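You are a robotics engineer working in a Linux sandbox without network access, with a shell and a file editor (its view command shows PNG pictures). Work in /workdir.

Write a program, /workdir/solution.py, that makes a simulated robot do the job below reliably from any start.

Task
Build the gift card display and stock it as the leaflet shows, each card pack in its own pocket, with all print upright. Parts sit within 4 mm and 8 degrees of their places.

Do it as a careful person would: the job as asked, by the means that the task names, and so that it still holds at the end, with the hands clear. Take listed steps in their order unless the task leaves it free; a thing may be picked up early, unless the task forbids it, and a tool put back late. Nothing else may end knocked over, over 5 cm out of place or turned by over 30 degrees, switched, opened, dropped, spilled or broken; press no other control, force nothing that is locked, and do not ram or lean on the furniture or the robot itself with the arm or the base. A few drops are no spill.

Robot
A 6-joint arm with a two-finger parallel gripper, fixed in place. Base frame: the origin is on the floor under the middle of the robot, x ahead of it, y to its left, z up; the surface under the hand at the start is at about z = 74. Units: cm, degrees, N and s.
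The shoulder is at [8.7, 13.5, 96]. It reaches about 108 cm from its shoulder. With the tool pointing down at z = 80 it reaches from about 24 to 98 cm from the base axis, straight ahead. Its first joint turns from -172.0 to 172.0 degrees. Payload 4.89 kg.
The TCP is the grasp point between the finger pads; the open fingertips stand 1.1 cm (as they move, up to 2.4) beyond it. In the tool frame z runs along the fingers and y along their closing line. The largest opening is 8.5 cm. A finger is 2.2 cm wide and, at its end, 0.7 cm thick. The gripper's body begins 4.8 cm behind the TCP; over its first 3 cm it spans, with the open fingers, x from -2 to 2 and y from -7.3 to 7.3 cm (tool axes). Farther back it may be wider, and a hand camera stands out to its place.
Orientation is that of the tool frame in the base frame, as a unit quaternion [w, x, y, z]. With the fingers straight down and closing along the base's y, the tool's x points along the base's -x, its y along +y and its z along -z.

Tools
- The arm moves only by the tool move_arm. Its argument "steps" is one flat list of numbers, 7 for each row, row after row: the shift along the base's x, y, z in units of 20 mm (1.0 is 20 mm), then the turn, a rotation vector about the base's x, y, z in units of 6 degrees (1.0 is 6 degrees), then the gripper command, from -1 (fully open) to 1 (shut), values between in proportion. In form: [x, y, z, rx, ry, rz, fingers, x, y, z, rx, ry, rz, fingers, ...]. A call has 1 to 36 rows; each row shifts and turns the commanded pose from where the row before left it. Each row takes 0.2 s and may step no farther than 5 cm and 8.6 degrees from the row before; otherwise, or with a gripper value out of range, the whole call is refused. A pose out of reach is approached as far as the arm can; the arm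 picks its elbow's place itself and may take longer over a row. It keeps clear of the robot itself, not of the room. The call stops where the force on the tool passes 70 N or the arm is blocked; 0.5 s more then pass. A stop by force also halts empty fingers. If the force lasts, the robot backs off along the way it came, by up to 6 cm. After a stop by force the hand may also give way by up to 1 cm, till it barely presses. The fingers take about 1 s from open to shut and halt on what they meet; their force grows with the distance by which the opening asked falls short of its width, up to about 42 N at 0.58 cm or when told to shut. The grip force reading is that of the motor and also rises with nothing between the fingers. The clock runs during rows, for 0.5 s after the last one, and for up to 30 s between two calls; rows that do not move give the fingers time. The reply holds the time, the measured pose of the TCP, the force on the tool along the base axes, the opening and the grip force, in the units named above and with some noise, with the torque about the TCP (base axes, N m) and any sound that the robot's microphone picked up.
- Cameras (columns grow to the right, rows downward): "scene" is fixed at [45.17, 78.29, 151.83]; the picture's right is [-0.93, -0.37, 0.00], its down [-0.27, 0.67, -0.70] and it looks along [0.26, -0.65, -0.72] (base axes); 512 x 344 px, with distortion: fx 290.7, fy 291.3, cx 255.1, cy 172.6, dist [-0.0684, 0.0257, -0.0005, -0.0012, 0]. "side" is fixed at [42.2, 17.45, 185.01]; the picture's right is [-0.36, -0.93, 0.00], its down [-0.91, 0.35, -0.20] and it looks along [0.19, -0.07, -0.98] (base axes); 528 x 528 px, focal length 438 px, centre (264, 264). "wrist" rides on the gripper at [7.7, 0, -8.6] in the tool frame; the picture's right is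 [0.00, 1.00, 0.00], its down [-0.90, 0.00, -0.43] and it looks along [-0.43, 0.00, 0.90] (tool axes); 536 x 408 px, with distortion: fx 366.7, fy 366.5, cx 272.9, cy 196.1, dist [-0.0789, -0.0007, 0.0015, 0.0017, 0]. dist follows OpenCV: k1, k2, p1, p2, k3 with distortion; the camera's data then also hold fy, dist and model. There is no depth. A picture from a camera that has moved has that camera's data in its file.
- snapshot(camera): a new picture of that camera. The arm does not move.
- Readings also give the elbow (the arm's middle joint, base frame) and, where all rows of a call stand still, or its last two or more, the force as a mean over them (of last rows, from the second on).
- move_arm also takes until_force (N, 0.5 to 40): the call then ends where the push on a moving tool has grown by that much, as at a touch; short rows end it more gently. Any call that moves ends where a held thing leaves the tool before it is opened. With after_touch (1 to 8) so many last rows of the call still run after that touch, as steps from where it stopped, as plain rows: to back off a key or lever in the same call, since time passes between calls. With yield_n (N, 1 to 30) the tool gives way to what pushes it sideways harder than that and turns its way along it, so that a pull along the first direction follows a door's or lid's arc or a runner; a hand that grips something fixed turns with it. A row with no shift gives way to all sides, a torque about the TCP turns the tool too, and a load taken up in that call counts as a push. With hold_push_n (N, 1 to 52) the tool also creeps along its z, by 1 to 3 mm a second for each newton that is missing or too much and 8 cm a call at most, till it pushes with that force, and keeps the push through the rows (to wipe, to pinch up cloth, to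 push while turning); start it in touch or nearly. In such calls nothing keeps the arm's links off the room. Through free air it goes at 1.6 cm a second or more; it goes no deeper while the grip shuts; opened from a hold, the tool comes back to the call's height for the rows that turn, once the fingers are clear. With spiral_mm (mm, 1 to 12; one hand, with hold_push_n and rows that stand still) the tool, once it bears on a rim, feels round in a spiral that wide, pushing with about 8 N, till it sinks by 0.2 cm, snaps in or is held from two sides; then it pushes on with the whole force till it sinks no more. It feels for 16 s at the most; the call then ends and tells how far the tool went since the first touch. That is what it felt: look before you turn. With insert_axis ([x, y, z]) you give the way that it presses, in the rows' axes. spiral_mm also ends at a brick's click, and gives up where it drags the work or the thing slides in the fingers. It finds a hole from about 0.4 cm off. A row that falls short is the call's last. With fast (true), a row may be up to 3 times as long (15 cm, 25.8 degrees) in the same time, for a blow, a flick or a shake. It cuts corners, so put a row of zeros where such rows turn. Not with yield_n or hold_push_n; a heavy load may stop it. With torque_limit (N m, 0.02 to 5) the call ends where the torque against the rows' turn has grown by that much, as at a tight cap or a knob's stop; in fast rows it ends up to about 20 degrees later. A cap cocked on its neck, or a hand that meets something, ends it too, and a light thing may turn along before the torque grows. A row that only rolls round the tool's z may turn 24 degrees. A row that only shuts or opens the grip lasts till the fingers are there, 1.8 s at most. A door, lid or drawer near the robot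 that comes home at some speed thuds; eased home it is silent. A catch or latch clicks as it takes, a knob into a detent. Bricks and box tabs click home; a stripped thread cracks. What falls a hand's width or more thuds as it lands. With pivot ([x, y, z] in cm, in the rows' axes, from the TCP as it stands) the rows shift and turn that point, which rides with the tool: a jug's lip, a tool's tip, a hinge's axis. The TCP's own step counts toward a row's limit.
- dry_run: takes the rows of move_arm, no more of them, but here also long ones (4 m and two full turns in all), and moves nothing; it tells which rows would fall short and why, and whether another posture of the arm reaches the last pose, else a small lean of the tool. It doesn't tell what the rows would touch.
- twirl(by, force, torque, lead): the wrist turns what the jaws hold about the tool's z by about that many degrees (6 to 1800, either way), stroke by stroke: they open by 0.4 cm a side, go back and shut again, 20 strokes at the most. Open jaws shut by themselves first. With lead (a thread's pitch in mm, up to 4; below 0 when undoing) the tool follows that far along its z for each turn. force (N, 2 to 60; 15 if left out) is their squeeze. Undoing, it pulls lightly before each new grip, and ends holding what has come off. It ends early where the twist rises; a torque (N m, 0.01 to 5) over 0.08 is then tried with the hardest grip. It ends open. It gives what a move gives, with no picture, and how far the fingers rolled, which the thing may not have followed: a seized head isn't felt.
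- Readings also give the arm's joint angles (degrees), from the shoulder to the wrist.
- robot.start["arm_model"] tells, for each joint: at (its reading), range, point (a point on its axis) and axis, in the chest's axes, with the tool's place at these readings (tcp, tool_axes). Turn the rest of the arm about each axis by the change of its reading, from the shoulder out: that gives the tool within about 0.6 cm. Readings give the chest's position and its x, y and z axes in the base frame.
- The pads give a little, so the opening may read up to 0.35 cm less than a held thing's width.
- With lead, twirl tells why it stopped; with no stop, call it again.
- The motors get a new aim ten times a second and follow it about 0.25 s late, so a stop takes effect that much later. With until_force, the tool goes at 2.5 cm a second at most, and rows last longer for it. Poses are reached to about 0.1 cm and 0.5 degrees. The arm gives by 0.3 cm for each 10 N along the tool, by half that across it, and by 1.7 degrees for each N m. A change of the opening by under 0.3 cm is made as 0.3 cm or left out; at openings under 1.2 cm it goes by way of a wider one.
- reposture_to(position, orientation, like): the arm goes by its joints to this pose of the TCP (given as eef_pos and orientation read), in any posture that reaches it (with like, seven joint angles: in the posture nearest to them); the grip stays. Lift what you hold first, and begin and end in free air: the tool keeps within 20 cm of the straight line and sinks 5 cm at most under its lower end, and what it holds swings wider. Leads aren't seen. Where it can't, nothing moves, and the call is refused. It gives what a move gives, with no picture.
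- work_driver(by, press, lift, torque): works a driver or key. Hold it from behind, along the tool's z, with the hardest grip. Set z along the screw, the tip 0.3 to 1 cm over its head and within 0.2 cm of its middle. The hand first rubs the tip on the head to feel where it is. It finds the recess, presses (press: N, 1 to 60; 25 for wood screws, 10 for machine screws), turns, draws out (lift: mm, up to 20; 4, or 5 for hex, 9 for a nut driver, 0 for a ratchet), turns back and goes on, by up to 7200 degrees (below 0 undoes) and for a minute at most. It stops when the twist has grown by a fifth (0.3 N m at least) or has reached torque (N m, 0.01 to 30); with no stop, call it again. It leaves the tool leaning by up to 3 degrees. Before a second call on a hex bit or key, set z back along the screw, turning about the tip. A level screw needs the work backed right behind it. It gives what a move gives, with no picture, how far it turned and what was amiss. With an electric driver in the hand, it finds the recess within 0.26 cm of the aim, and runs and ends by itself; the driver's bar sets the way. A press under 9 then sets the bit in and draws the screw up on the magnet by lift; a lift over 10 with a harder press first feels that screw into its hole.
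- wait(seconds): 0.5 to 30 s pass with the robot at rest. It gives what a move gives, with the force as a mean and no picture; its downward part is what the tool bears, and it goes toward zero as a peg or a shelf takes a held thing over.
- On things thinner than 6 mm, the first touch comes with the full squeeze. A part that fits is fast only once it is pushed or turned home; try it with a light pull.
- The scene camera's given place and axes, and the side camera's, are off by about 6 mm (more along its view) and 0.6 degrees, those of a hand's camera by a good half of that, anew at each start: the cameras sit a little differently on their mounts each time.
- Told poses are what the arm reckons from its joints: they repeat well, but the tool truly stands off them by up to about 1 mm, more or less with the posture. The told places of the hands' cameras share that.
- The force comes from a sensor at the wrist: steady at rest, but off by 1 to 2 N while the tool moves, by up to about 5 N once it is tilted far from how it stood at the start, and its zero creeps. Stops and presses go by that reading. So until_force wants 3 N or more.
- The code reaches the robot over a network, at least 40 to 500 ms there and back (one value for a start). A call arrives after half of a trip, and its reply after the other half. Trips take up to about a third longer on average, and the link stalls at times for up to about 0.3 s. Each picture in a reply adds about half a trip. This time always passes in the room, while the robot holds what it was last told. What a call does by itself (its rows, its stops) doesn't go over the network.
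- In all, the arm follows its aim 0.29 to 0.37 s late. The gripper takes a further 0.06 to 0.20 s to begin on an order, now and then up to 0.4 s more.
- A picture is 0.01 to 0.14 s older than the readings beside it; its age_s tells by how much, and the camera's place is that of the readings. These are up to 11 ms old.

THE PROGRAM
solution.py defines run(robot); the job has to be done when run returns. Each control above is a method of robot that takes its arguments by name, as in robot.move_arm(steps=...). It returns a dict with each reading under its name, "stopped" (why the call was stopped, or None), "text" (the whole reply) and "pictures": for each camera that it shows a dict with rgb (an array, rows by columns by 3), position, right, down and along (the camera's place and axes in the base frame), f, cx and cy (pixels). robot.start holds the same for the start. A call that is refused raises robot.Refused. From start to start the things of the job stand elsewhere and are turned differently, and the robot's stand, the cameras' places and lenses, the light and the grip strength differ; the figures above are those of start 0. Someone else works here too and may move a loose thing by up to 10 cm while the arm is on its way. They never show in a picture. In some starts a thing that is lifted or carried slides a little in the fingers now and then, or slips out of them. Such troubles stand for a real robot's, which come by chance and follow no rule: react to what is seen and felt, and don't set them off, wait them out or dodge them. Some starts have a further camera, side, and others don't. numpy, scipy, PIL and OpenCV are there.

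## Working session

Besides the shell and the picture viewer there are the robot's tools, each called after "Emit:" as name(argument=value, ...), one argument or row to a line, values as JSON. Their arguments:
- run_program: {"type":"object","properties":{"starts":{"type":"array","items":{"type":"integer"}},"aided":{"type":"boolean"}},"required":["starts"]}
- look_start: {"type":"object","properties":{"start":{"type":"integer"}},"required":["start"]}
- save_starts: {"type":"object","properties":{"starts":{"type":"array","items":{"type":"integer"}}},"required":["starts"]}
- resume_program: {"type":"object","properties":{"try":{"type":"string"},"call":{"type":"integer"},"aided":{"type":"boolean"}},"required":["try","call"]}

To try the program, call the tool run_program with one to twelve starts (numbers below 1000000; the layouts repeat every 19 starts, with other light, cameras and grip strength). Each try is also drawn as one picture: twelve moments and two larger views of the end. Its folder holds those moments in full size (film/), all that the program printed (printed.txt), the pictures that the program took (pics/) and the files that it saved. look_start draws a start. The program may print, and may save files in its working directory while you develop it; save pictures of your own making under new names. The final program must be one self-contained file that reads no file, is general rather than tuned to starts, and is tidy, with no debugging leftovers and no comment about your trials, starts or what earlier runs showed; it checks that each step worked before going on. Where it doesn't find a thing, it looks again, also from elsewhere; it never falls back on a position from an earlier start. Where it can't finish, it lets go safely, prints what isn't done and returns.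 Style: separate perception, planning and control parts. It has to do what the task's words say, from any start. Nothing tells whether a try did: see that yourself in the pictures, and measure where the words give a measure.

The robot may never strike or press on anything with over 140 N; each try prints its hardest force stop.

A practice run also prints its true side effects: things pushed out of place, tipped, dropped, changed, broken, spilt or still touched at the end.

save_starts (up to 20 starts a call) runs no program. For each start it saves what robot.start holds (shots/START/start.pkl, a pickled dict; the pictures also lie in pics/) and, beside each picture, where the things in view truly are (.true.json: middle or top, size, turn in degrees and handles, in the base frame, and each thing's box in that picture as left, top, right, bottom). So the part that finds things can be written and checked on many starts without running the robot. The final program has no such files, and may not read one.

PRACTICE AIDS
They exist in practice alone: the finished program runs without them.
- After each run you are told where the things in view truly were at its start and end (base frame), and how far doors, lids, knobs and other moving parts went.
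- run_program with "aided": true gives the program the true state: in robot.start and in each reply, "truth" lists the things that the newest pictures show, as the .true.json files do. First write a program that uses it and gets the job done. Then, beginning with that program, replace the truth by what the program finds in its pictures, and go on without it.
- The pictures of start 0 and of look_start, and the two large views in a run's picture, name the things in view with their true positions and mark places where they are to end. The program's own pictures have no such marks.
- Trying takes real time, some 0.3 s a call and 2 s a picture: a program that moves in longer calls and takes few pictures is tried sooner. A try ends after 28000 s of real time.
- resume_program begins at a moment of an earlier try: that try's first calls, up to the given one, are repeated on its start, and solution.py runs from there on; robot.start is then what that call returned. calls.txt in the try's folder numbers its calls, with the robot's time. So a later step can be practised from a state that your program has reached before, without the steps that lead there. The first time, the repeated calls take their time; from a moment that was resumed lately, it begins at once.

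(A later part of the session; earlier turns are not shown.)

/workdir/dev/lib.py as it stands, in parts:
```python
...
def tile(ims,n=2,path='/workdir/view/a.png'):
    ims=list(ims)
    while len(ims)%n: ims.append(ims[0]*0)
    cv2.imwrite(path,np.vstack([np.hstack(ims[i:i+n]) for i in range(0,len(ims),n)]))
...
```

Emit:
run_program(
  starts=[40,41,42,43,44,45,46,47,48,49,50,51],
  aided=true,
)

```text
start 40: the program ran to its end; ended at 148 s after 82 calls; force stops 0; side effects: gift side0 is still touched; picture: runs/009_start40/film.png
truly, at the start (base frame, cm): stepped side middle [91.0, -24.0, 81.9], turned -105.0 degrees; stepped side middle [95.8, -25.3, 81.9], turned -105.0 degrees; card shelf middle [55.1, 30.8, 75.6], turned -150.0 degrees; card shelf middle [60.1, 8.1, 75.6], turned -103.0 degrees; card shelf middle [73.1, 33.5, 75.6], turned -73.0 degrees; green card pack middle [78.0, -11.5, 76.7], turned -151.0 degrees; red card pack middle [93.4, 16.3, 76.7], turned -113.0 degrees; purple card pack middle [59.0, -8.8, 76.7], turned 122.0 degrees; pink card pack middle [77.3, -20.3, 76.7], turned 105.0 degrees; orange card pack middle [90.2, -9.3, 76.7], turned -98.0 degrees; blue card pack middle [49.2, -27.4, 76.7], turned 98.0 degrees; orange strip middle [90.4, 39.7, 76.8], turned -86.0 degrees; header sign middle [94.7, 40.0, 79.8], turned -86.0 degrees; display base middle [77.5, 7.0, 75.3], turned -90.0 degrees
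truly, at the end (base frame, cm): stepped side middle [78.3, 16.9, 85.0], turned 0.0 degrees; stepped side middle [95.8, -25.3, 81.9], turned -105.0 degrees; card shelf middle [55.1, 30.8, 75.6], turned -150.0 degrees; card shelf middle [60.1, 8.1, 75.6], turned -103.0 degrees; card shelf middle [73.1, 33.5, 75.6], turned -73.0 degrees; green card pack middle [78.0, -11.5, 76.7], turned -151.0 degrees; red card pack middle [93.4, 16.3, 76.7], turned -113.0 degrees; purple card pack middle [59.0, -8.8, 76.7], turned 122.0 degrees; pink card pack middle [77.3, -20.3, 76.7], turned 105.0 degrees; orange card pack middle [90.2, -9.3, 76.7], turned -98.0 degrees; blue card pack middle [49.2, -27.4, 76.7], turned 98.0 degrees; orange strip middle [90.4, 39.7, 76.8], turned -86.0 degrees; header sign middle [94.7, 40.0, 79.8], turned -86.0 degrees; display base middle [77.5, 7.0, 75.3], turned -90.0 degrees; sign rack middle [92.7, 39.8, 75.0], turned -86.0 degrees; leaflet middle [109.3, 5.5, 87.3], turned -93.0 degrees
Not done: the left side did not go in

start 41: the program ran to its end; ended at 685 s after 321 calls; force stops 0; side effects: gift header is still touched; picture: runs/009_start41/film.png
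truly, at the start (base frame, cm): stepped side middle [70.6, -42.3, 81.9], turned -73.0 degrees; stepped side middle [75.4, -40.8, 81.9], turned -73.0 degrees; card shelf middle [40.2, 16.3, 75.6], turned -98.0 degrees; card shelf middle [55.0, 16.0, 75.6], turned -125.0 degrees; card shelf middle [66.0, 20.5, 75.6], turned -88.0 degrees; green card pack middle [62.3, -30.9, 76.7], turned 123.0 degrees; red card pack middle [91.2, -35.7, 76.7], turned 79.0 degrees; purple card pack middle [76.6, -21.3, 76.7], turned 78.0 degrees; pink card pack middle [33.0, -36.6, 76.7], turned 136.0 degrees; orange card pack middle [53.1, -34.6, 76.7], turned 3.0 degrees; blue card pack middle [60.9, -53.2, 76.7], turned -28.0 degrees; orange strip middle [73.2, 18.6, 76.8], turned -73.0 degrees; header sign middle [77.3, 19.9, 79.8], turned -73.0 degrees; display base middle [62.5, -8.0, 75.3], turned -90.0 degrees; sign rack middle [75.3, 19.3, 75.0], turned -73.0 degrees; leaflet middle [93.7, -2.8, 87.3], turned -91.0 degrees
truly, at the end (base frame, cm): stepped side middle [63.2, 2.1, 82.1], turned 0.0 degrees; stepped side middle [63.2, -18.1, 82.1], turned 0.0 degrees; card shelf middle [57.7, -8.1, 78.8], turned 90.0 degrees; card shelf middle [62.5, -8.1, 82.0], turned 90.0 degrees; card shelf middle [67.3, -8.1, 85.2], turned -90.0 degrees; green card pack middle [57.7, -3.3, 81.1], turned -90.0 degrees; red card pack middle [57.7, -13.0, 81.1], turned 90.0 degrees; purple card pack middle [62.5, -3.3, 84.3], turned 90.0 degrees; pink card pack middle [62.4, -13.0, 84.3], turned -90.0 degrees; orange card pack middle [67.4, -3.3, 87.5], turned 89.0 degrees; blue card pack middle [67.3, -13.0, 87.5], turned 90.0 degrees; orange strip middle [73.1, 18.6, 76.8], turned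 -73.0 degrees; header sign middle [70.0, -8.0, 94.9], turned -91.0 degrees; display base middle [62.5, -8.0, 75.3], turned -90.0 degrees; leaflet middle [93.7, -2.8, 87.3], turned -91.0 degrees; sign rack middle [75.3, 19.3, 75.0], turned -73.0 degrees
Not done: the header did not go in

start 42: the program ran to its end; ended at 688 s after 277 calls; force stops 0; side effects: gift green is still touched; picture: runs/009_start42/film.png
truly, at the start (base frame, cm): stepped side middle [90.9, -39.3, 81.9], turned -84.0 degrees; stepped side middle [95.9, -38.7, 81.9], turned -84.0 degrees; card shelf middle [56.9, 24.2, 75.6], turned 67.0 degrees; card shelf middle [73.0, 25.3, 75.6], turned 92.0 degrees; card shelf middle [82.8, 17.5, 75.6], turned -93.0 degrees; green card pack middle [56.0, -29.0, 76.7], turned 98.0 degrees; red card pack middle [73.9, -37.5, 76.7], turned 4.0 degrees; purple card pack middle [94.1, -10.6, 76.7], turned -16.0 degrees; pink card pack middle [76.6, -51.8, 76.7], turned -107.0 degrees; orange card pack middle [71.6, -27.9, 76.7], turned -128.0 degrees; blue card pack middle [61.0, -42.1, 76.7], turned -4.0 degrees; orange strip middle [90.2, 19.9, 76.8], turned -96.0 degrees; header sign middle [94.5, 19.4, 79.8], turned -96.0 degrees; display base middle [77.5, -8.0, 75.3], turned -90.0 degrees
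truly, at the end (base frame, cm): stepped side middle [78.3, 2.0, 82.1], turned 0.0 degrees; stepped side middle [78.3, -18.1, 82.1], turned 0.0 degrees; card shelf middle [72.8, -8.1, 78.8], turned -90.0 degrees; card shelf middle [77.5, -8.1, 82.0], turned 90.0 degrees; card shelf middle [82.4, -7.9, 85.2], turned 90.0 degrees; green card pack middle [73.0, -4.5, 83.0], turned 90.0 degrees; red card pack middle [73.9, -37.5, 76.7], turned 4.0 degrees; purple card pack middle [77.5, -3.2, 84.3], turned -90.0 degrees; pink card pack middle [77.6, -12.8, 84.3], turned 90.0 degrees; orange card pack middle [82.5, -3.0, 87.5], turned 90.0 degrees; blue card pack middle [82.5, -12.7, 87.5], turned -90.0 degrees; orange strip middle [90.2, 19.9, 76.8], turned -96.0 degrees; header sign middle [94.5, 19.4, 79.8], turned -96.0 degrees; display base middle [77.5, -8.0, 75.3], turned -90.0 degrees; sign rack middle [92.5, 19.7, 75.0], turned -96.0 degrees; leaflet middle [110.5, -8.8, 87.3], turned -91.0 degrees
Not done: the green pack is not seen in the hand

start 43: the program ran to its end; ended at 700 s after 297 calls; force stops 0; side effects: none; picture: runs/009_start43/film.png
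truly, at the start (base frame, cm): stepped side middle [62.7, -21.9, 81.9], turned -104.0 degrees; stepped side middle [67.6, -23.1, 81.9], turned -104.0 degrees; card shelf middle [48.9, 38.4, 75.6], turned -113.0 degrees; card shelf middle [59.0, 32.9, 75.6], turned -92.0 degrees; card shelf middle [65.6, 35.4, 75.6], turned -97.0 degrees; green card pack middle [48.1, -32.6, 76.7], turned 155.0 degrees; red card pack middle [48.0, 10.6, 76.7], turned -50.0 degrees; purple card pack middle [58.8, -42.1, 76.7], turned 61.0 degrees; pink card pack middle [75.7, -35.9, 76.7], turned -61.0 degrees; orange card pack middle [67.6, -43.2, 76.7], turned -136.0 degrees; blue card pack middle [45.0, -6.9, 76.7], turned 107.0 degrees; orange strip middle [72.0, 33.8, 76.8], turned -92.0 degrees; header sign middle [76.4, 33.6, 79.8], turned -92.0 degrees; side rack middle [65.1, -22.5, 75.0], turned -104.0 degrees
truly, at the end (base frame, cm): stepped side middle [63.3, 12.1, 82.1], turned 0.0 degrees; stepped side middle [63.2, -8.1, 82.1], turned 0.0 degrees; card shelf middle [57.8, 1.9, 78.8], turned 90.0 degrees; card shelf middle [62.5, 2.1, 82.0], turned -90.0 degrees; card shelf middle [67.3, 1.9, 85.2], turned 90.0 degrees; green card pack middle [57.7, 6.8, 81.1], turned 90.0 degrees; red card pack middle [57.8, -2.9, 81.1], turned 90.0 degrees; purple card pack middle [62.5, 6.9, 84.3], turned -90.0 degrees; pink card pack middle [62.5, -2.7, 84.3], turned -90.0 degrees; orange card pack middle [67.4, 6.8, 87.5], turned 90.0 degrees; blue card pack middle [67.2, -3.0, 87.5], turned -91.0 degrees; orange strip middle [54.1, 2.5, 78.0], turned -90.0 degrees; header sign middle [70.0, 2.1, 91.5], turned -90.0 degrees; display base middle [62.5, 2.0, 75.3], turned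 -90.0 degrees; side rack middle [65.1, -22.5, 75.0], turned -104.0 degrees; leaflet middle [84.2, -6.9, 87.3], turned -92.0 degrees

start 44: the program ran to its end; ended at 592 s after 260 calls; force stops 0; side effects: gift pink is still touched; gift blue is still touched; picture: runs/009_start44/film.png
truly, at the start (base frame, cm): stepped side middle [75.0, -34.3, 81.9], turned -98.0 degrees; stepped side middle [79.9, -35.0, 81.9], turned -98.0 degrees; card shelf middle [57.7, 26.0, 75.6], turned 93.0 degrees; card shelf middle [66.1, 17.7, 75.6], turned -89.0 degrees; card shelf middle [71.7, 20.6, 75.6], turned -90.0 degrees; green card pack middle [89.7, -48.3, 76.7], turned -141.0 degrees; red card pack middle [72.3, -53.9, 76.7], turned -169.0 degrees; purple card pack middle [46.9, -0.7, 76.7], turned -137.0 degrees; pink card pack middle [38.8, -18.6, 76.7], turned 17.0 degrees; orange card pack middle [63.1, -37.7, 76.7], turned -15.0 degrees; blue card pack middle [52.5, -38.1, 76.7], turned -166.0 degrees; orange strip middle [79.1, 19.3, 76.8], turned -78.0 degrees; header sign middle [83.3, 20.2, 79.8], turned -78.0 degrees
truly, at the end (base frame, cm): stepped side middle [68.3, 2.1, 82.1], turned 0.0 degrees; stepped side middle [68.3, -18.1, 82.1], turned 0.0 degrees; card shelf middle [62.8, -8.0, 78.8], turned 90.0 degrees; card shelf middle [67.6, -8.1, 82.0], turned -90.0 degrees; card shelf middle [72.4, -8.1, 85.2], turned -90.0 degrees; green card pack middle [89.7, -48.3, 76.7], turned -141.0 degrees; red card pack middle [72.3, -53.9, 76.7], turned -169.0 degrees; purple card pack middle [67.6, -3.2, 84.3], turned 90.0 degrees; pink card pack middle [68.0, -15.3, 86.4], turned -91.0 degrees; orange card pack middle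 [72.5, -3.3, 87.5], turned 90.0 degrees; blue card pack middle [72.5, -13.0, 87.5], turned -90.0 degrees; orange strip middle [79.1, 19.3, 76.8], turned -78.0 degrees; header sign middle [83.3, 20.2, 79.8], turned -78.0 degrees; display base middle [67.5, -8.0, 75.3], turned -90.0 degrees; side rack middle [77.5, -34.6, 75.0], turned -98.0 degrees; leaflet middle [93.9, -15.0, 87.3], turned -90.0 degrees
Not done: the pink pack is not seen in the hand

start 45: the program ran to its end; ended at 219 s after 94 calls; force stops 0; side effects: none; picture: runs/009_start45/film.png
truly, at the start (base frame, cm): stepped side middle [69.5, -30.6, 81.9], turned -110.0 degrees; stepped side middle [74.2, -32.3, 81.9], turned -110.0 degrees; card shelf middle [43.5, 9.5, 75.6], turned -60.0 degrees; card shelf middle [55.7, 23.7, 75.6], turned -88.0 degrees; card shelf middle [67.9, 27.1, 75.6], turned -95.0 degrees; green card pack middle [85.8, -35.1, 76.7], turned -112.0 degrees; red card pack middle [78.0, -12.4, 76.7], turned 87.0 degrees; purple card pack middle [53.2, -39.2, 76.7], turned -146.0 degrees; pink card pack middle [68.7, -46.1, 76.7], turned 22.0 degrees; orange card pack middle [76.0, 0.5, 76.7], turned 84.0 degrees; blue card pack middle [57.0, -28.4, 76.7], turned 33.0 degrees; orange strip middle [74.6, 18.4, 76.8], turned -91.0 degrees; header sign middle [78.9, 18.4, 79.8], turned -91.0 degrees
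truly, at the end (base frame, cm): stepped side middle [63.2, 7.1, 82.1], turned 0.0 degrees; stepped side middle [63.3, -13.1, 82.1], turned 0.0 degrees; card shelf middle [57.7, -3.0, 78.8], turned 90.0 degrees; card shelf middle [51.4, 23.8, 75.3], turned -81.0 degrees; card shelf middle [67.9, 27.1, 75.6], turned -95.0 degrees; green card pack middle [85.8, -35.1, 76.7], turned -112.0 degrees; red card pack middle [78.0, -12.4, 76.7], turned 87.0 degrees; purple card pack middle [53.2, -39.2, 76.7], turned -146.0 degrees; pink card pack middle [68.7, -46.1, 76.7], turned 22.0 degrees; orange card pack middle [76.0, 0.5, 76.7], turned 84.0 degrees; blue card pack middle [57.0, -28.4, 76.7], turned 33.0 degrees; orange strip middle [74.6, 18.4, 76.8], turned -91.0 degrees; header sign middle [78.9, 18.4, 79.8], turned -91.0 degrees; sign rack middle [76.9, 18.4, 75.0], turned -91.0 degrees; display base middle [62.5, -3.0, 75.3], turned -90.0 degrees
Not done: stopped on the way: stopped in row 6: the held thing left the tool; the commanded pose is now the measured one

start 46: the program ran to its end; ended at 836 s after 395 calls; force stops 0; side effects: gift header is still touched; picture: runs/009_start46/film.png
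truly, at the start (base frame, cm): stepped side middle [67.0, -38.8, 81.9], turned -97.0 degrees; stepped side middle [72.0, -39.4, 81.9], turned -97.0 degrees; card shelf middle [38.0, 9.1, 75.6], turned 73.0 degrees; card shelf middle [53.2, 23.5, 75.6], turned -89.0 degrees; card shelf middle [58.6, 24.2, 75.6], turned 87.0 degrees; green card pack middle [60.6, -45.9, 76.7], turned -70.0 degrees; red card pack middle [87.7, -33.9, 76.7], turned -8.0 degrees; purple card pack middle [56.6, -27.3, 76.7], turned 4.0 degrees; pink card pack middle [58.4, -34.0, 76.7], turned 23.0 degrees; orange card pack middle [44.0, -43.4, 76.7], turned -29.0 degrees; blue card pack middle [35.2, -19.9, 76.7], turned 63.0 degrees; orange strip middle [71.2, 24.4, 76.8], turned -95.0 degrees; header sign middle [75.5, 24.0, 79.8], turned -95.0 degrees; sign rack middle [73.4, 24.2, 75.0], turned -95.0 degrees; display base middle [57.5, -8.0, 75.3], turned -90.0 degrees
truly, at the end (base frame, cm): stepped side middle [58.3, 2.1, 82.1], turned 0.0 degrees; stepped side middle [58.2, -18.1, 82.1], turned 0.0 degrees; card shelf middle [52.7, -8.0, 78.8], turned 90.0 degrees; card shelf middle [57.5, -8.0, 82.0], turned 90.0 degrees; card shelf middle [62.3, -8.0, 85.2], turned 90.0 degrees; green card pack middle [52.8, -3.2, 81.1], turned 90.0 degrees; red card pack middle [52.7, -12.9, 81.1], turned 90.0 degrees; purple card pack middle [57.6, -3.2, 84.3], turned 89.0 degrees; pink card pack middle [57.5, -12.9, 84.3], turned 90.0 degrees; orange card pack middle [62.3, -3.2, 87.5], turned 89.0 degrees; blue card pack middle [62.2, -12.9, 87.5], turned 90.0 degrees; orange strip middle [71.2, 24.4, 76.8], turned -95.0 degrees; header sign middle [64.7, -7.2, 95.3], turned -90.0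 degrees; display base middle [57.5, -8.0, 75.3], turned -90.0 degrees; leaflet middle [90.1, -9.2, 87.3], turned -87.0 degrees; side rack middle [69.5, -39.1, 75.0], turned -97.0 degrees
the fingers met something at the shelf
the shelf has moved
Not done: the header did not go in

start 47: the program ran to its end; ended at 432 s after 212 calls; force stops 0; side effects: gift blue is still touched; picture: runs/009_start47/film.png
truly, at the start (base frame, cm): stepped side middle [86.3, -27.2, 81.9], turned -126.0 degrees; stepped side middle [90.4, -30.2, 81.9], turned -126.0 degrees; card shelf middle [61.4, 34.7, 75.6], turned -119.0 degrees; card shelf middle [74.1, 31.3, 75.6], turned -94.0 degrees; card shelf middle [53.1, 12.5, 75.6], turned 171.0 degrees; green card pack middle [86.9, -47.2, 76.7], turned -142.0 degrees; red card pack middle [56.9, -32.4, 76.7], turned -173.0 degrees; purple card pack middle [92.1, -13.0, 76.7], turned -113.0 degrees; pink card pack middle [59.9, -23.8, 76.7], turned 146.0 degrees; orange card pack middle [95.4, 0.1, 76.7], turned -77.0 degrees; blue card pack middle [69.3, -34.6, 76.7], turned 172.0 degrees; orange strip middle [82.5, 24.5, 76.8], turned -97.0 degrees; header sign middle [86.8, 23.9, 79.8], turned -97.0 degrees; display base middle [77.5, -3.0, 75.3], turned -90.0 degrees; sign rack middle [84.8, 24.2, 75.0], turned -97.0 degrees
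truly, at the end (base frame, cm): stepped side middle [78.3, 7.1, 82.1], turned 0.0 degrees; stepped side middle [78.3, -13.1, 82.1], turned 0.0 degrees; card shelf middle [77.6, -3.0, 82.0], turned 90.0 degrees; card shelf middle [82.4, -3.1, 85.2], turned 90.0 degrees; card shelf middle [72.8, -3.0, 78.8], turned 90.0 degrees; green card pack middle [86.9, -47.2, 76.7], turned -142.0 degrees; red card pack middle [56.9, -32.4, 76.7], turned -173.0 degrees; purple card pack middle [92.1, -13.0, 76.7], turned -113.0 degrees; pink card pack middle [59.9, -23.8, 76.7], turned 146.0 degrees; orange card pack middle [82.5, 1.8, 87.5], turned -90.0 degrees; blue card pack middle [82.4, -8.2, 90.7], turned 89.0 degrees; orange strip middle [82.5, 24.5, 76.8], turned -97.0 degrees; header sign middle [86.8, 23.9, 79.8], turned -97.0 degrees; display base middle [77.5, -3.0, 75.3], turned -90.0 degrees; side rack middle [88.3, -28.7, 75.0], turned -126.0 degrees; leaflet middle [109.0, 2.4, 87.3], turned -92.0 degrees
Not done: the blue pack did not go in

start 48: the program ran to its end; ended at 196 s after 93 calls; force stops 0; side effects: none; picture: runs/009_start48/film.png
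truly, at the start (base frame, cm): stepped side middle [76.4, -32.1, 81.9], turned -94.0 degrees; stepped side middle [81.4, -32.4, 81.9], turned -94.0 degrees; card shelf middle [49.2, 15.2, 75.6], turned -110.0 degrees; card shelf middle [63.0, 25.7, 75.6], turned -104.0 degrees; card shelf middle [72.3, 25.0, 75.6], turned -85.0 degrees; green card pack middle [76.5, -20.3, 76.7], turned 166.0 degrees; red card pack middle [66.0, -21.4, 76.7], turned -154.0 degrees; purple card pack middle [54.4, -39.7, 76.7], turned -53.0 degrees; pink card pack middle [65.3, -32.3, 76.7], turned 92.0 degrees; orange card pack middle [79.5, -47.0, 76.7], turned 123.0 degrees; blue card pack middle [54.2, -23.4, 76.7], turned 110.0 degrees; orange strip middle [79.2, 28.9, 76.8], turned -95.0 degrees; header sign middle [83.5, 28.5, 79.8], turned -95.0 degrees
truly, at the end (base frame, cm): stepped side middle [68.3, 7.1, 82.1], turned 0.0 degrees; stepped side middle [68.3, -13.1, 82.1], turned 0.0 degrees; card shelf middle [62.8, -3.0, 78.8], turned -90.0 degrees; card shelf middle [47.8, 29.7, 75.5], turned -100.0 degrees; card shelf middle [72.3, 25.0, 75.6], turned -85.0 degrees; green card pack middle [76.5, -20.3, 76.7], turned 166.0 degrees; red card pack middle [66.0, -21.4, 76.7], turned -154.0 degrees; purple card pack middle [54.4, -39.7, 76.7], turned -53.0 degrees; pink card pack middle [65.3, -32.3, 76.7], turned 92.0 degrees; orange card pack middle [79.5, -47.0, 76.7], turned 123.0 degrees; blue card pack middle [54.2, -23.4, 76.7], turned 110.0 degrees; orange strip middle [79.2, 28.9, 76.8], turned -95.0 degrees; header sign middle [83.5, 28.5, 79.8], turned -95.0 degrees; sign rack middle [81.4, 28.7, 75.0], turned -95.0 degrees; display base middle [67.5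, -3.0, 75.3], turned -90.0 degrees
Not done: stopped on the way: stopped in row 8: the held thing left the tool; the commanded pose is now the measured one

start 49: the program did not end by itself; ended at 49 s after 26 calls; force stops 0; side effects: none; picture: runs/009_start49/film.png
truly, at the start (base frame, cm): stepped side middle [75.7, -30.2, 81.9], turned -115.0 degrees; stepped side middle [80.3, -32.3, 81.9], turned -115.0 degrees; card shelf middle [47.2, 3.8, 75.6], turned 100.0 degrees; card shelf middle [59.2, 26.5, 75.6], turned -102.0 degrees; card shelf middle [68.3, 30.1, 75.6], turned -83.0 degrees; green card pack middle [68.5, -33.7, 76.7], turned 97.0 degrees; red card pack middle [59.1, -38.0, 76.7], turned -166.0 degrees; purple card pack middle [54.1, -21.0, 76.7], turned 0.0 degrees; pink card pack middle [41.7, -31.0, 76.7], turned 52.0 degrees; orange card pack middle [93.9, -32.6, 76.7], turned 35.0 degrees; blue card pack middle [68.8, -19.5, 76.7], turned 12.0 degrees; orange strip middle [79.0, 26.9, 76.8], turned -76.0 degrees; header sign middle [83.2, 27.9, 79.8], turned -76.0 degrees; display base middle [67.5, -3.0, 75.3], turned -90.0 degrees; sign rack middle [81.2, 27.4, 75.0], turned -76.0 degrees
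truly, at the end (base frame, cm): stepped side middle [75.7, -30.2, 81.9], turned -115.0 degrees; stepped side middle [80.3, -32.3, 81.9], turned -115.0 degrees; card shelf middle [47.2, 3.8, 75.6], turned 100.0 degrees; card shelf middle [59.2, 26.5, 75.6], turned -102.0 degrees; card shelf middle [68.3, 30.1, 75.6], turned -83.0 degrees; green card pack middle [68.5, -33.7, 76.7], turned 97.0 degrees; red card pack middle [59.1, -38.0, 76.7], turned -166.0 degrees; purple card pack middle [54.1, -21.0, 76.7], turned 0.0 degrees; pink card pack middle [41.7, -31.0, 76.7], turned 52.0 degrees; orange card pack middle [93.9, -32.6, 76.7], turned 35.0 degrees; blue card pack middle [68.8, -19.5, 76.7], turned 12.0 degrees; orange strip middle [79.0, 26.9, 76.8], turned -76.0 degrees; header sign middle [83.2, 27.9, 79.8], turned -76.0 degrees; display base middle [67.5, -3.0, 75.3], turned -90.0 degrees; side rack middle [78.0, -31.3, 75.0], turned -115.0 degrees

start 50: the program ran to its end; ended at 225 s after 83 calls; force stops 0; side effects: gift shelf0 is still touched; picture: runs/009_start50/film.png
truly, at the start (base frame, cm): stepped side middle [89.7, -25.4, 81.9], turned -94.0 degrees; stepped side middle [94.6, -25.7, 81.9], turned -94.0 degrees; card shelf middle [55.8, 19.3, 75.6], turned -70.0 degrees; card shelf middle [72.6, 28.7, 75.6], turned -84.0 degrees; card shelf middle [81.6, 30.9, 75.6], turned -88.0 degrees; green card pack middle [73.3, -29.3, 76.7], turned -40.0 degrees; red card pack middle [55.3, -35.1, 76.7], turned -72.0 degrees; purple card pack middle [93.9, -8.0, 76.7], turned 64.0 degrees; pink card pack middle [65.8, -30.2, 76.7], turned -97.0 degrees; orange card pack middle [76.1, -22.4, 76.7], turned -177.0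 degrees; blue card pack middle [56.6, -16.9, 76.7], turned 19.0 degrees; orange strip middle [89.6, 33.6, 76.8], turned -89.0 degrees; header sign middle [94.0, 33.7, 79.8], turned -89.0 degrees
truly, at the end (base frame, cm): stepped side middle [78.3, 12.1, 82.1], turned 0.0 degrees; stepped side middle [78.2, -8.1, 82.1], turned 0.0 degrees; card shelf middle [72.7, -5.1, 85.3], turned -90.0 degrees; card shelf middle [72.6, 28.7, 75.6], turned -84.0 degrees; card shelf middle [81.6, 30.9, 75.6], turned -88.0 degrees; green card pack middle [73.3, -29.3, 76.7], turned -40.0 degrees; red card pack middle [55.3, -35.1, 76.7], turned -72.0 degrees; purple card pack middle [93.9, -8.0, 76.7], turned 64.0 degrees; pink card pack middle [65.8, -30.2, 76.7], turned -97.0 degrees; orange card pack middle [76.1, -22.4, 76.7], turned -177.0 degrees; blue card pack middle [56.6, -16.9, 76.7], turned 19.0 degrees; orange strip middle [89.6, 33.6, 76.8], turned -89.0 degrees; header sign middle [94.0, 33.7, 79.8], turned -89.0 degrees; display base middle [77.5, 2.0, 75.3], turned -90.0 degrees; side rack middle [92.2, -25.6, 75.0], turned -94.0 degrees; leaflet middle [109.1, 4.5, 87.3], turned -86.0 degrees
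Not done: the shelf is not seen in the hand

start 51: the program ran to its end; ended at 652 s after 279 calls; force stops 0; side effects: gift red is still touched; gift pink is still touched; picture: runs/009_start51/film.png
truly, at the start (base frame, cm): stepped side middle [86.4, -21.1, 81.9], turned -94.0 degrees; stepped side middle [91.3, -21.5, 81.9], turned -94.0 degrees; card shelf middle [54.3, 31.4, 75.6], turned -156.0 degrees; card shelf middle [69.5, 45.5, 75.6], turned -85.0 degrees; card shelf middle [77.2, 36.1, 75.6], turned -84.0 degrees; green card pack middle [77.4, -18.0, 76.7], turned -106.0 degrees; red card pack middle [49.5, 0.5, 76.7], turned -95.0 degrees; purple card pack middle [59.7, 1.5, 76.7], turned 98.0 degrees; pink card pack middle [77.8, -10.4, 76.7], turned 179.0 degrees; orange card pack middle [93.2, -36.6, 76.7], turned -141.0 degrees; blue card pack middle [70.1, -25.7, 76.7], turned -15.0 degrees; orange strip middle [88.2, 35.9, 76.8], turned -101.0 degrees; header sign middle [92.4, 35.1, 79.8], turned -101.0 degrees; display base middle [77.5, 7.0, 75.3], turned -90.0 degrees
truly, at the end (base frame, cm): stepped side middle [78.3, 17.1, 82.1], turned 0.0 degrees; stepped side middle [78.3, -3.1, 82.1], turned 0.0 degrees; card shelf middle [72.8, 6.9, 78.8], turned 90.0 degrees; card shelf middle [77.6, 7.1, 82.0], turned 90.0 degrees; card shelf middle [82.4, 7.0, 85.2], turned -90.0 degrees; green card pack middle [72.8, 11.8, 81.1], turned 90.0 degrees; red card pack middle [72.8, -0.2, 83.1], turned 88.0 degrees; purple card pack middle [77.6, 12.0, 84.3], turned 90.0 degrees; pink card pack middle [77.6, 2.3, 84.3], turned 90.0 degrees; orange card pack middle [82.4, 11.9, 87.5], turned 90.0 degrees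; blue card pack middle [82.4, 2.1, 87.5], turned 90.0 degrees; orange strip middle [88.2, 35.9, 76.8], turned -101.0 degrees; header sign middle [92.4, 35.1, 79.8], turned -101.0 degrees; display base middle [77.5, 7.0, 75.3], turned -90.0 degrees; side rack middle [88.9, -21.3, 75.0], turned -94.0 degrees; leaflet middle [108.0, 9.8, 87.3], turned -90.0 degrees
Not done: the red pack is not seen in the hand
```

```bash
cd /workdir/runs && tail -5 009_start49/log.txt | cut -c1-200; cat 009_start49/printed.txt | tail -5; for s in 42 44 50 51 45 48; do echo "=== $s"; tac 009_start$s/log.txt | sed '/^transfer/q' | tac | tail -n +7 | cut -c1-150| tail -22; done
```

```text
  #22 snap 10
  #23 move_arm 18r  t=44.7 p=[67.53, 0.79, 101.4] F=[-0.3, -0.9, -0.8] T=[0.12, -0.04, 0.0] w=8.52 g=0.0 
  #24 snap 11
  #25 move_arm 19r  t=49.3 p=[51.55, -2.57, 93.73] F=[-0.5, 0.1, -1.3] T=[-0.02, -0.15, 0.01] w=8.52 g=0.0 
  #26 snap 12
=== 42
measure: part-seat [-0.44 -0.1   3.58 -0.06 -0.79  0.28] (1.6s)
  #268 move_arm 6r  t=671.9 p=[72.87, -4.02, 86.52] F=[-2.2, 1.6, -0.6] T=[-0.12, 0.2, -0.05] w=1.59 g=22.7 
  #269 snap 78
    fit green packx1 [ 0.16 -0.02 -0.2   0.39  1.7   0.09] sup 0.54 of 42
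    fit basex10 [ 0.03 -0.01  0.03  0.01  0.01 -0.04] sup 0.63 of 278
    fit shelfx1 [-0.    0.   -0.01 -0.    0.    0.03] sup 0.94 of 42
measure: part-seat [-0.27 -0.14  2.78 -0.65  1.63  0.2 ] (1.8s)
  #270 move_arm 4r  t=675.1 p=[72.87, -4.03, 86.36] F=[-5.9, 4.6, 2.8] T=[-0.05, 0.46, -0.04] w=1.59 g=22.8 
  #271 move_arm 3r  t=677.0 p=[72.88, -4.12, 86.41] F=[-7.5, 5.9, 3.5] T=[-0.1, 0.5, 0.1] w=1.59 g=22.7 
  #272 move_arm 3r  t=678.9 p=[72.92, -4.14, 86.41] F=[-10.1, 6.8, 7.4] T=[-0.1, 0.59, 0.08] w=1.65 g=23.1 
  #273 move_arm 3r  t=680.8 p=[72.94, -4.15, 86.4] F=[-10.8, 6.9, 9.6] T=[-0.09, 0.61, 0.1] w=1.65 g=22.9 
  #274 move_arm 8r 15 t=683.2 p=[72.98, -3.93, 85.96] F=[-3.6, 1.2, 0.0] T=[-0.07, 0.35, 0.01] w=1.65 g=23.3 stopped in row 6: the force on the tool c
  #275 snap 79
    fit green packx1 [ 0.04 -0.06 -0.26  0.26 -2.39 -0.18] sup 0.62 of 42
    fit basex10 [-0.    0.01 -0.01  0.02 -0.01 -0.03] sup 0.61 of 270
    fit shelfx1 [-0.    0.   -0.01 -0.    0.01  0.03] sup 0.96 of 43
measure: part-seat [-0.15 -0.1   2.44 -0.72 -2.09  0.14] (1.7s)
  #276 move_arm 5r  t=686.7 p=[72.97, -3.91, 86.71] F=[-3.0, 1.0, -2.8] T=[-0.18, 0.16, 0.06] w=1.65 g=23.0 
  #277 snap 80
    fit green packx1 [ 0.24 -0.01 -0.16  0.62 -0.82  0.23] sup 0.48 of 41
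measure TROUBLE the green pack is not seen in the hand
put TROUBLE the green pack is not seen in the hand
=== 44
  #250 move_arm 4r  t=573.9 p=[67.62, -14.12, 89.81] F=[0.0, -1.0, -1.3] T=[0.13, -0.01, 0.01] w=1.59 g=33.4 
  #251 snap 66
    fit pink packx1 [ 0.05 -0.02 -0.03  0.29 -0.21  0.09] sup 0.54 of 39
    fit basex9 [-0.01 -0.   -0.02  0.01  0.    0.02] sup 0.75 of 243
    fit shelfx1 [-0.01  0.   -0.   -0.   -0.    0.01] sup 0.91 of 19
measure: part-seat [-0.43 -0.18  3.21 -0.16  2.42 -0.28] (1.5s)
  #252 move_arm 5r  t=577.5 p=[67.72, -14.47, 89.61] F=[-1.7, -0.1, 8.8] T=[0.59, 0.1, 0.11] w=1.59 g=33.9 
  #253 snap 67
    fit pink packx1 [ 0.31 -0.05 -0.24  0.44  0.82 -0.34] sup 0.58 of 40
    fit basex9 [ 0.07 -0.   -0.01  0.01  0.01 -0.1 ] sup 0.75 of 236
    fit shelfx1 [ 0.    0.   -0.   -0.    0.    0.04] sup 0.91 of 19
measure: part-seat [-0.4  -0.14  3.13 -0.26  1.16  0.37] (1.9s)
  #254 move_arm 5r  t=580.7 p=[67.79, -14.82, 89.53] F=[-4.7, 4.8, 20.2] T=[0.6, 0.27, -0.03] w=1.59 g=33.5 
  #255 move_arm 5r  t=582.9 p=[67.87, -14.88, 89.49] F=[-7.5, 7.5, 30.2] T=[0.5, 0.54, -0.18] w=1.59 g=33.8 
  #256 move_arm 4r  t=584.8 p=[67.85, -14.93, 89.47] F=[-6.1, 7.9, 38.3] T=[0.39, 0.48, -0.15] w=1.63 g=33.7 
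  #257 move_arm 4r  t=586.8 p=[67.9, -15.01, 89.17] F=[-8.3, 6.2, 42.4] T=[0.17, 0.56, -0.14] w=1.63 g=34.0 
  #258 move_arm 3r  t=588.5 p=[67.87, -15.01, 89.12] F=[-7.9, 1.9, 43.4] T=[0.09, 0.5, -0.14] w=1.59 g=33.7 
  #259 move_arm 8r 15 t=590.9 p=[67.89, -15.09, 87.8] F=[0.5, -1.2, -0.4] T=[0.17, 0.09, 0.0] w=1.59 g=33.7 stopped in row 6: the force on the tool ch
  #260 snap 68
    fit pink packx1 [ 0.16 -0.03  0.15  0.04 -1.01 -0.58] sup 0.34 of 36
measure TROUBLE the pink pack is not seen in the hand
put TROUBLE the pink pack is not seen in the hand
=== 50
  #79 move_arm 7r 8 t=213.3 p=[55.83, 19.3, 77.78] F=[0.3, -0.2, -0.1] T=[0.03, 0.04, 0.0] w=4.65 g=0.0 
  #80 move_arm 2r  t=215.7 p=[55.83, 19.3, 77.79] F=[0.1, -0.5, 0.8] T=[0.05, 0.02, 0.0] w=2.6 g=43.8 
  #81 move_arm 5r  t=217.9 p=[55.84, 19.25, 78.78] F=[0.6, -0.2, -1.1] T=[0.06, 0.08, -0.01] w=2.6 g=43.6 
take: hold [-0.05 -0.01 -3.64  0.03  0.15 -0.2 ] (14.3s)
  #82 move_arm 22r  t=223.7 p=[72.69, 1.99, 87.5] F=[0.0, -0.3, -0.5] T=[0.1, 0.0, -0.01] w=2.6 g=43.7 
  #83 snap 27
    fit shelfx1 [ 0.05 -0.04 -0.35 -0.03  4.45 -0.82] sup 0.43 of 61
measure TROUBLE the shelf is not seen in the hand
put TROUBLE the shelf is not seen in the hand
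=== 51
    fit red packx1 [ 0.14  0.06 -0.37 -0.19  3.64 -0.13] sup 0.53 of 36
    fit basex11 [ 0.05  0.02  0.02 -0.   -0.01 -0.11] sup 0.58 of 141
    fit shelfx1 [-0.   -0.    0.    0.   -0.    0.07] sup 0.80 of 29
measure: part-seat [ 0.1  -0.16  1.29 -0.49  3.15  0.73] (1.5s)
  #273 move_arm 7r  t=642.2 p=[73.05, 0.37, 85.88] F=[0.2, 0.0, -0.9] T=[0.02, 0.03, 0.01] w=1.61 g=22.7 
  #274 snap 73
    fit red packx1 [ 0.38 -0.02 -0.02  0.19  4.25 -0.27] sup 0.52 of 42
    fit basex11 [-0.12 -0.02  0.   -0.    0.02  0.03] sup 0.70 of 192
    fit shelfx1 [ 0.07 -0.   -0.01  0.    0.   -0.01] sup 0.81 of 25
measure: part-seat [-0.4   0.08  3.46  0.11  7.32  0.7 ] (1.1s)
  #275 move_arm 7r  t=645.5 p=[72.84, 0.51, 85.59] F=[1.3, -1.0, 7.2] T=[0.27, -0.02, -0.03] w=1.61 g=22.6 
  #276 snap 74
    fit red packx1 [ 0.24  0.02  0.16  0.53  1.57 -0.05] sup 0.53 of 42
    fit basex11 [-0.01  0.02 -0.01  0.03  0.02 -0.04] sup 0.62 of 165
    fit shelfx1 [-0.03 -0.   -0.01 -0.    0.    0.03] sup 0.88 of 23
measure: part-seat [-0.31 -0.05  2.79 -0.2   2.    0.22] (1.4s)
  #277 move_arm 5r  t=648.5 p=[72.76, 0.38, 85.34] F=[1.6, 0.6, 5.1] T=[0.22, 0.0, -0.03] w=1.61 g=23.0 
  #278 move_arm 7r 15 t=651.1 p=[72.72, 0.34, 84.28] F=[1.1, -0.2, 1.7] T=[0.01, 0.14, -0.02] w=1.61 g=22.4 stopped in row 7: the force on the tool ch
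  #279 snap 75
    fit red packx1 [-0.07 -0.04  0.15  0.27 -1.06 -0.28] sup 0.41 of 37
measure TROUBLE the red pack is not seen in the hand
put TROUBLE the red pack is not seen in the hand
=== 45
  #91 move_arm 7r 8 t=212.0 p=[55.81, 23.69, 77.66] F=[-0.1, 0.0, 0.4] T=[0.0, -0.01, 0.0] w=4.64 g=0.0 
  #92 move_arm 2r  t=214.1 p=[55.8, 23.7, 77.67] F=[-0.1, -0.5, 0.8] T=[0.07, 0.0, 0.0] w=2.59 g=19.8 
  #93 move_arm 5r  t=216.2 p=[55.77, 23.67, 78.7] F=[0.2, 0.0, -1.0] T=[-0.01, 0.03, 0.0] w=2.59 g=19.9 
take: hold [  0.03  -0.01  -3.56  -0.06  -0.37 179.83] (14.9s)
  #94 move_arm 8r  t=218.4 p=[55.74, 23.69, 91.75] F=[0.2, 0.0, -0.4] T=[-0.01, 0.04, 0.01] w=0.0 g=14.9 stopped in row 6: the held thing left the too
put TROUBLE stopped on the way: stopped in row 6: the held thing left the tool; the commanded pose is now the measured one
=== 48
  #90 move_arm 6r 8 t=189.4 p=[63.0, 25.78, 77.76] F=[0.4, -0.1, 0.6] T=[0.01, 0.06, -0.01] w=4.65 g=0.0 
  #91 move_arm 2r  t=191.5 p=[62.99, 25.78, 77.78] F=[0.4, -0.2, 0.9] T=[0.05, 0.05, 0.0] w=2.6 g=28.5 
  #92 move_arm 5r  t=193.4 p=[62.95, 25.76, 78.74] F=[0.1, 0.0, -2.0] T=[0.01, 0.04, -0.04] w=2.6 g=29.8 
take: hold [ -0.02   0.03  -3.66   0.07  -0.06 179.73] (13.5s)
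  #93 move_arm 24r  t=195.6 p=[62.91, 25.61, 93.63] F=[-0.3, -0.4, -0.9] T=[0.05, 0.0, -0.02] w=0.0 g=21.6 stopped in row 8: the held thing left the t
put TROUBLE stopped on the way: stopped in row 8: the held thing left the tool; the commanded pose is now the measured one
```

```bash
cd /workdir/runs && ls 009_start49 009_start49/film; cat 009_start49/printed.txt; tail -3 009_start49/calls.txt | cut -c1-200; ls 009_start48/film; free -m; cd /workdir/dev; cat > v1.py <<'E'
from lib import *
import sys
def rec(s): return pickle.load(open(glob.glob(f'/workdir/runs/{s}/rec.pkl')[0],'rb'))
ims=[]
for s,n in (('009_start42',78),('009_start44',66),('009_start50',27),('009_start51',73)):
    st,calls,fits=rec(s)
    snaps=[o for name,k,o in calls if name=='snapshot']
    o=snaps[n]; ims.append(o['pictures']['wrist']['rgb'][::-1,::-1,::-1])
    p=o['pictures']['wrist']
    print(s,[t for t in o['truth'] if t['foot_top_z'][0]>74.8 and t['name'].split()[0] in ('green','pink','red') or (s.endswith('50') and t['foot_top_z'][0]>78)][-2:])
tile([cv2.resize(np.ascontiguousarray(i),(536,408)) for i in ims],2)
E
OMP_NUM_THREADS=1 python v1.py
```

```text
009_start49:
calls.txt
film
film.png
log.txt
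pics
printed.txt
solution.py

009_start49/film:
00_0s.png
01_6s.png
02_6s.png
03_13s.png
04_19s.png
05_27s.png
06_27s.png
07_32s.png
08_40s.png
09_49s.png
10_49s.png
11_49s.png
24 44.8 s snapshot
25 49.3 s move_arm
26 49.4 s snapshot
00_0s.png
01_13s.png
02_33s.png
03_52s.png
04_65s.png
05_80s.png
06_97s.png
07_115s.png
08_129s.png
09_148s.png
10_178s.png
11_196s.png
               total        used        free      shared  buff/cache   available
Mem:            3984         347        3567          13         293        3637
Swap:              0           0           0
009_start42 [{'name': 'green card pack', 'centre': [72.9, -4.4, 82.6], 'size': [8.6, 1.6, 5.4], 'yaw': 90.0, 'tilt': 10, 'foot_top_z': [79.2, 86.0]}, {'name': 'pink card pack', 'centre': [77.6, -12.8, 84.3], 'size': [8.6, 1.6, 5.4], 'yaw': 90.0, 'tilt': 0, 'foot_top_z': [81.6, 87.0]}]
009_start44 [{'name': 'pink card pack', 'centre': [67.8, -14.3, 86.5], 'size': [8.6, 1.6, 5.4], 'yaw': -91.0, 'tilt': 3, 'foot_top_z': [83.8, 89.3]}]
009_start50 [{'name': 'card shelf', 'centre': [72.7, -5.1, 85.3], 'size': [22.4, 2.6, 3.2], 'yaw': -90.0, 'tilt': 0, 'foot_top_z': [83.6, 86.9]}]
009_start51 [{'name': 'red card pack', 'centre': [73.1, 0.5, 84.4], 'size': [8.6, 1.6, 5.4], 'yaw': 88.0, 'tilt': 18, 'foot_top_z': [80.6, 88.3]}, {'name': 'pink card pack', 'centre': [77.5, 2.4, 84.3], 'size': [8.6, 1.6, 5.4], 'yaw': 90.0, 'tilt': 0, 'foot_top_z': [81.6, 87.0]}]
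```

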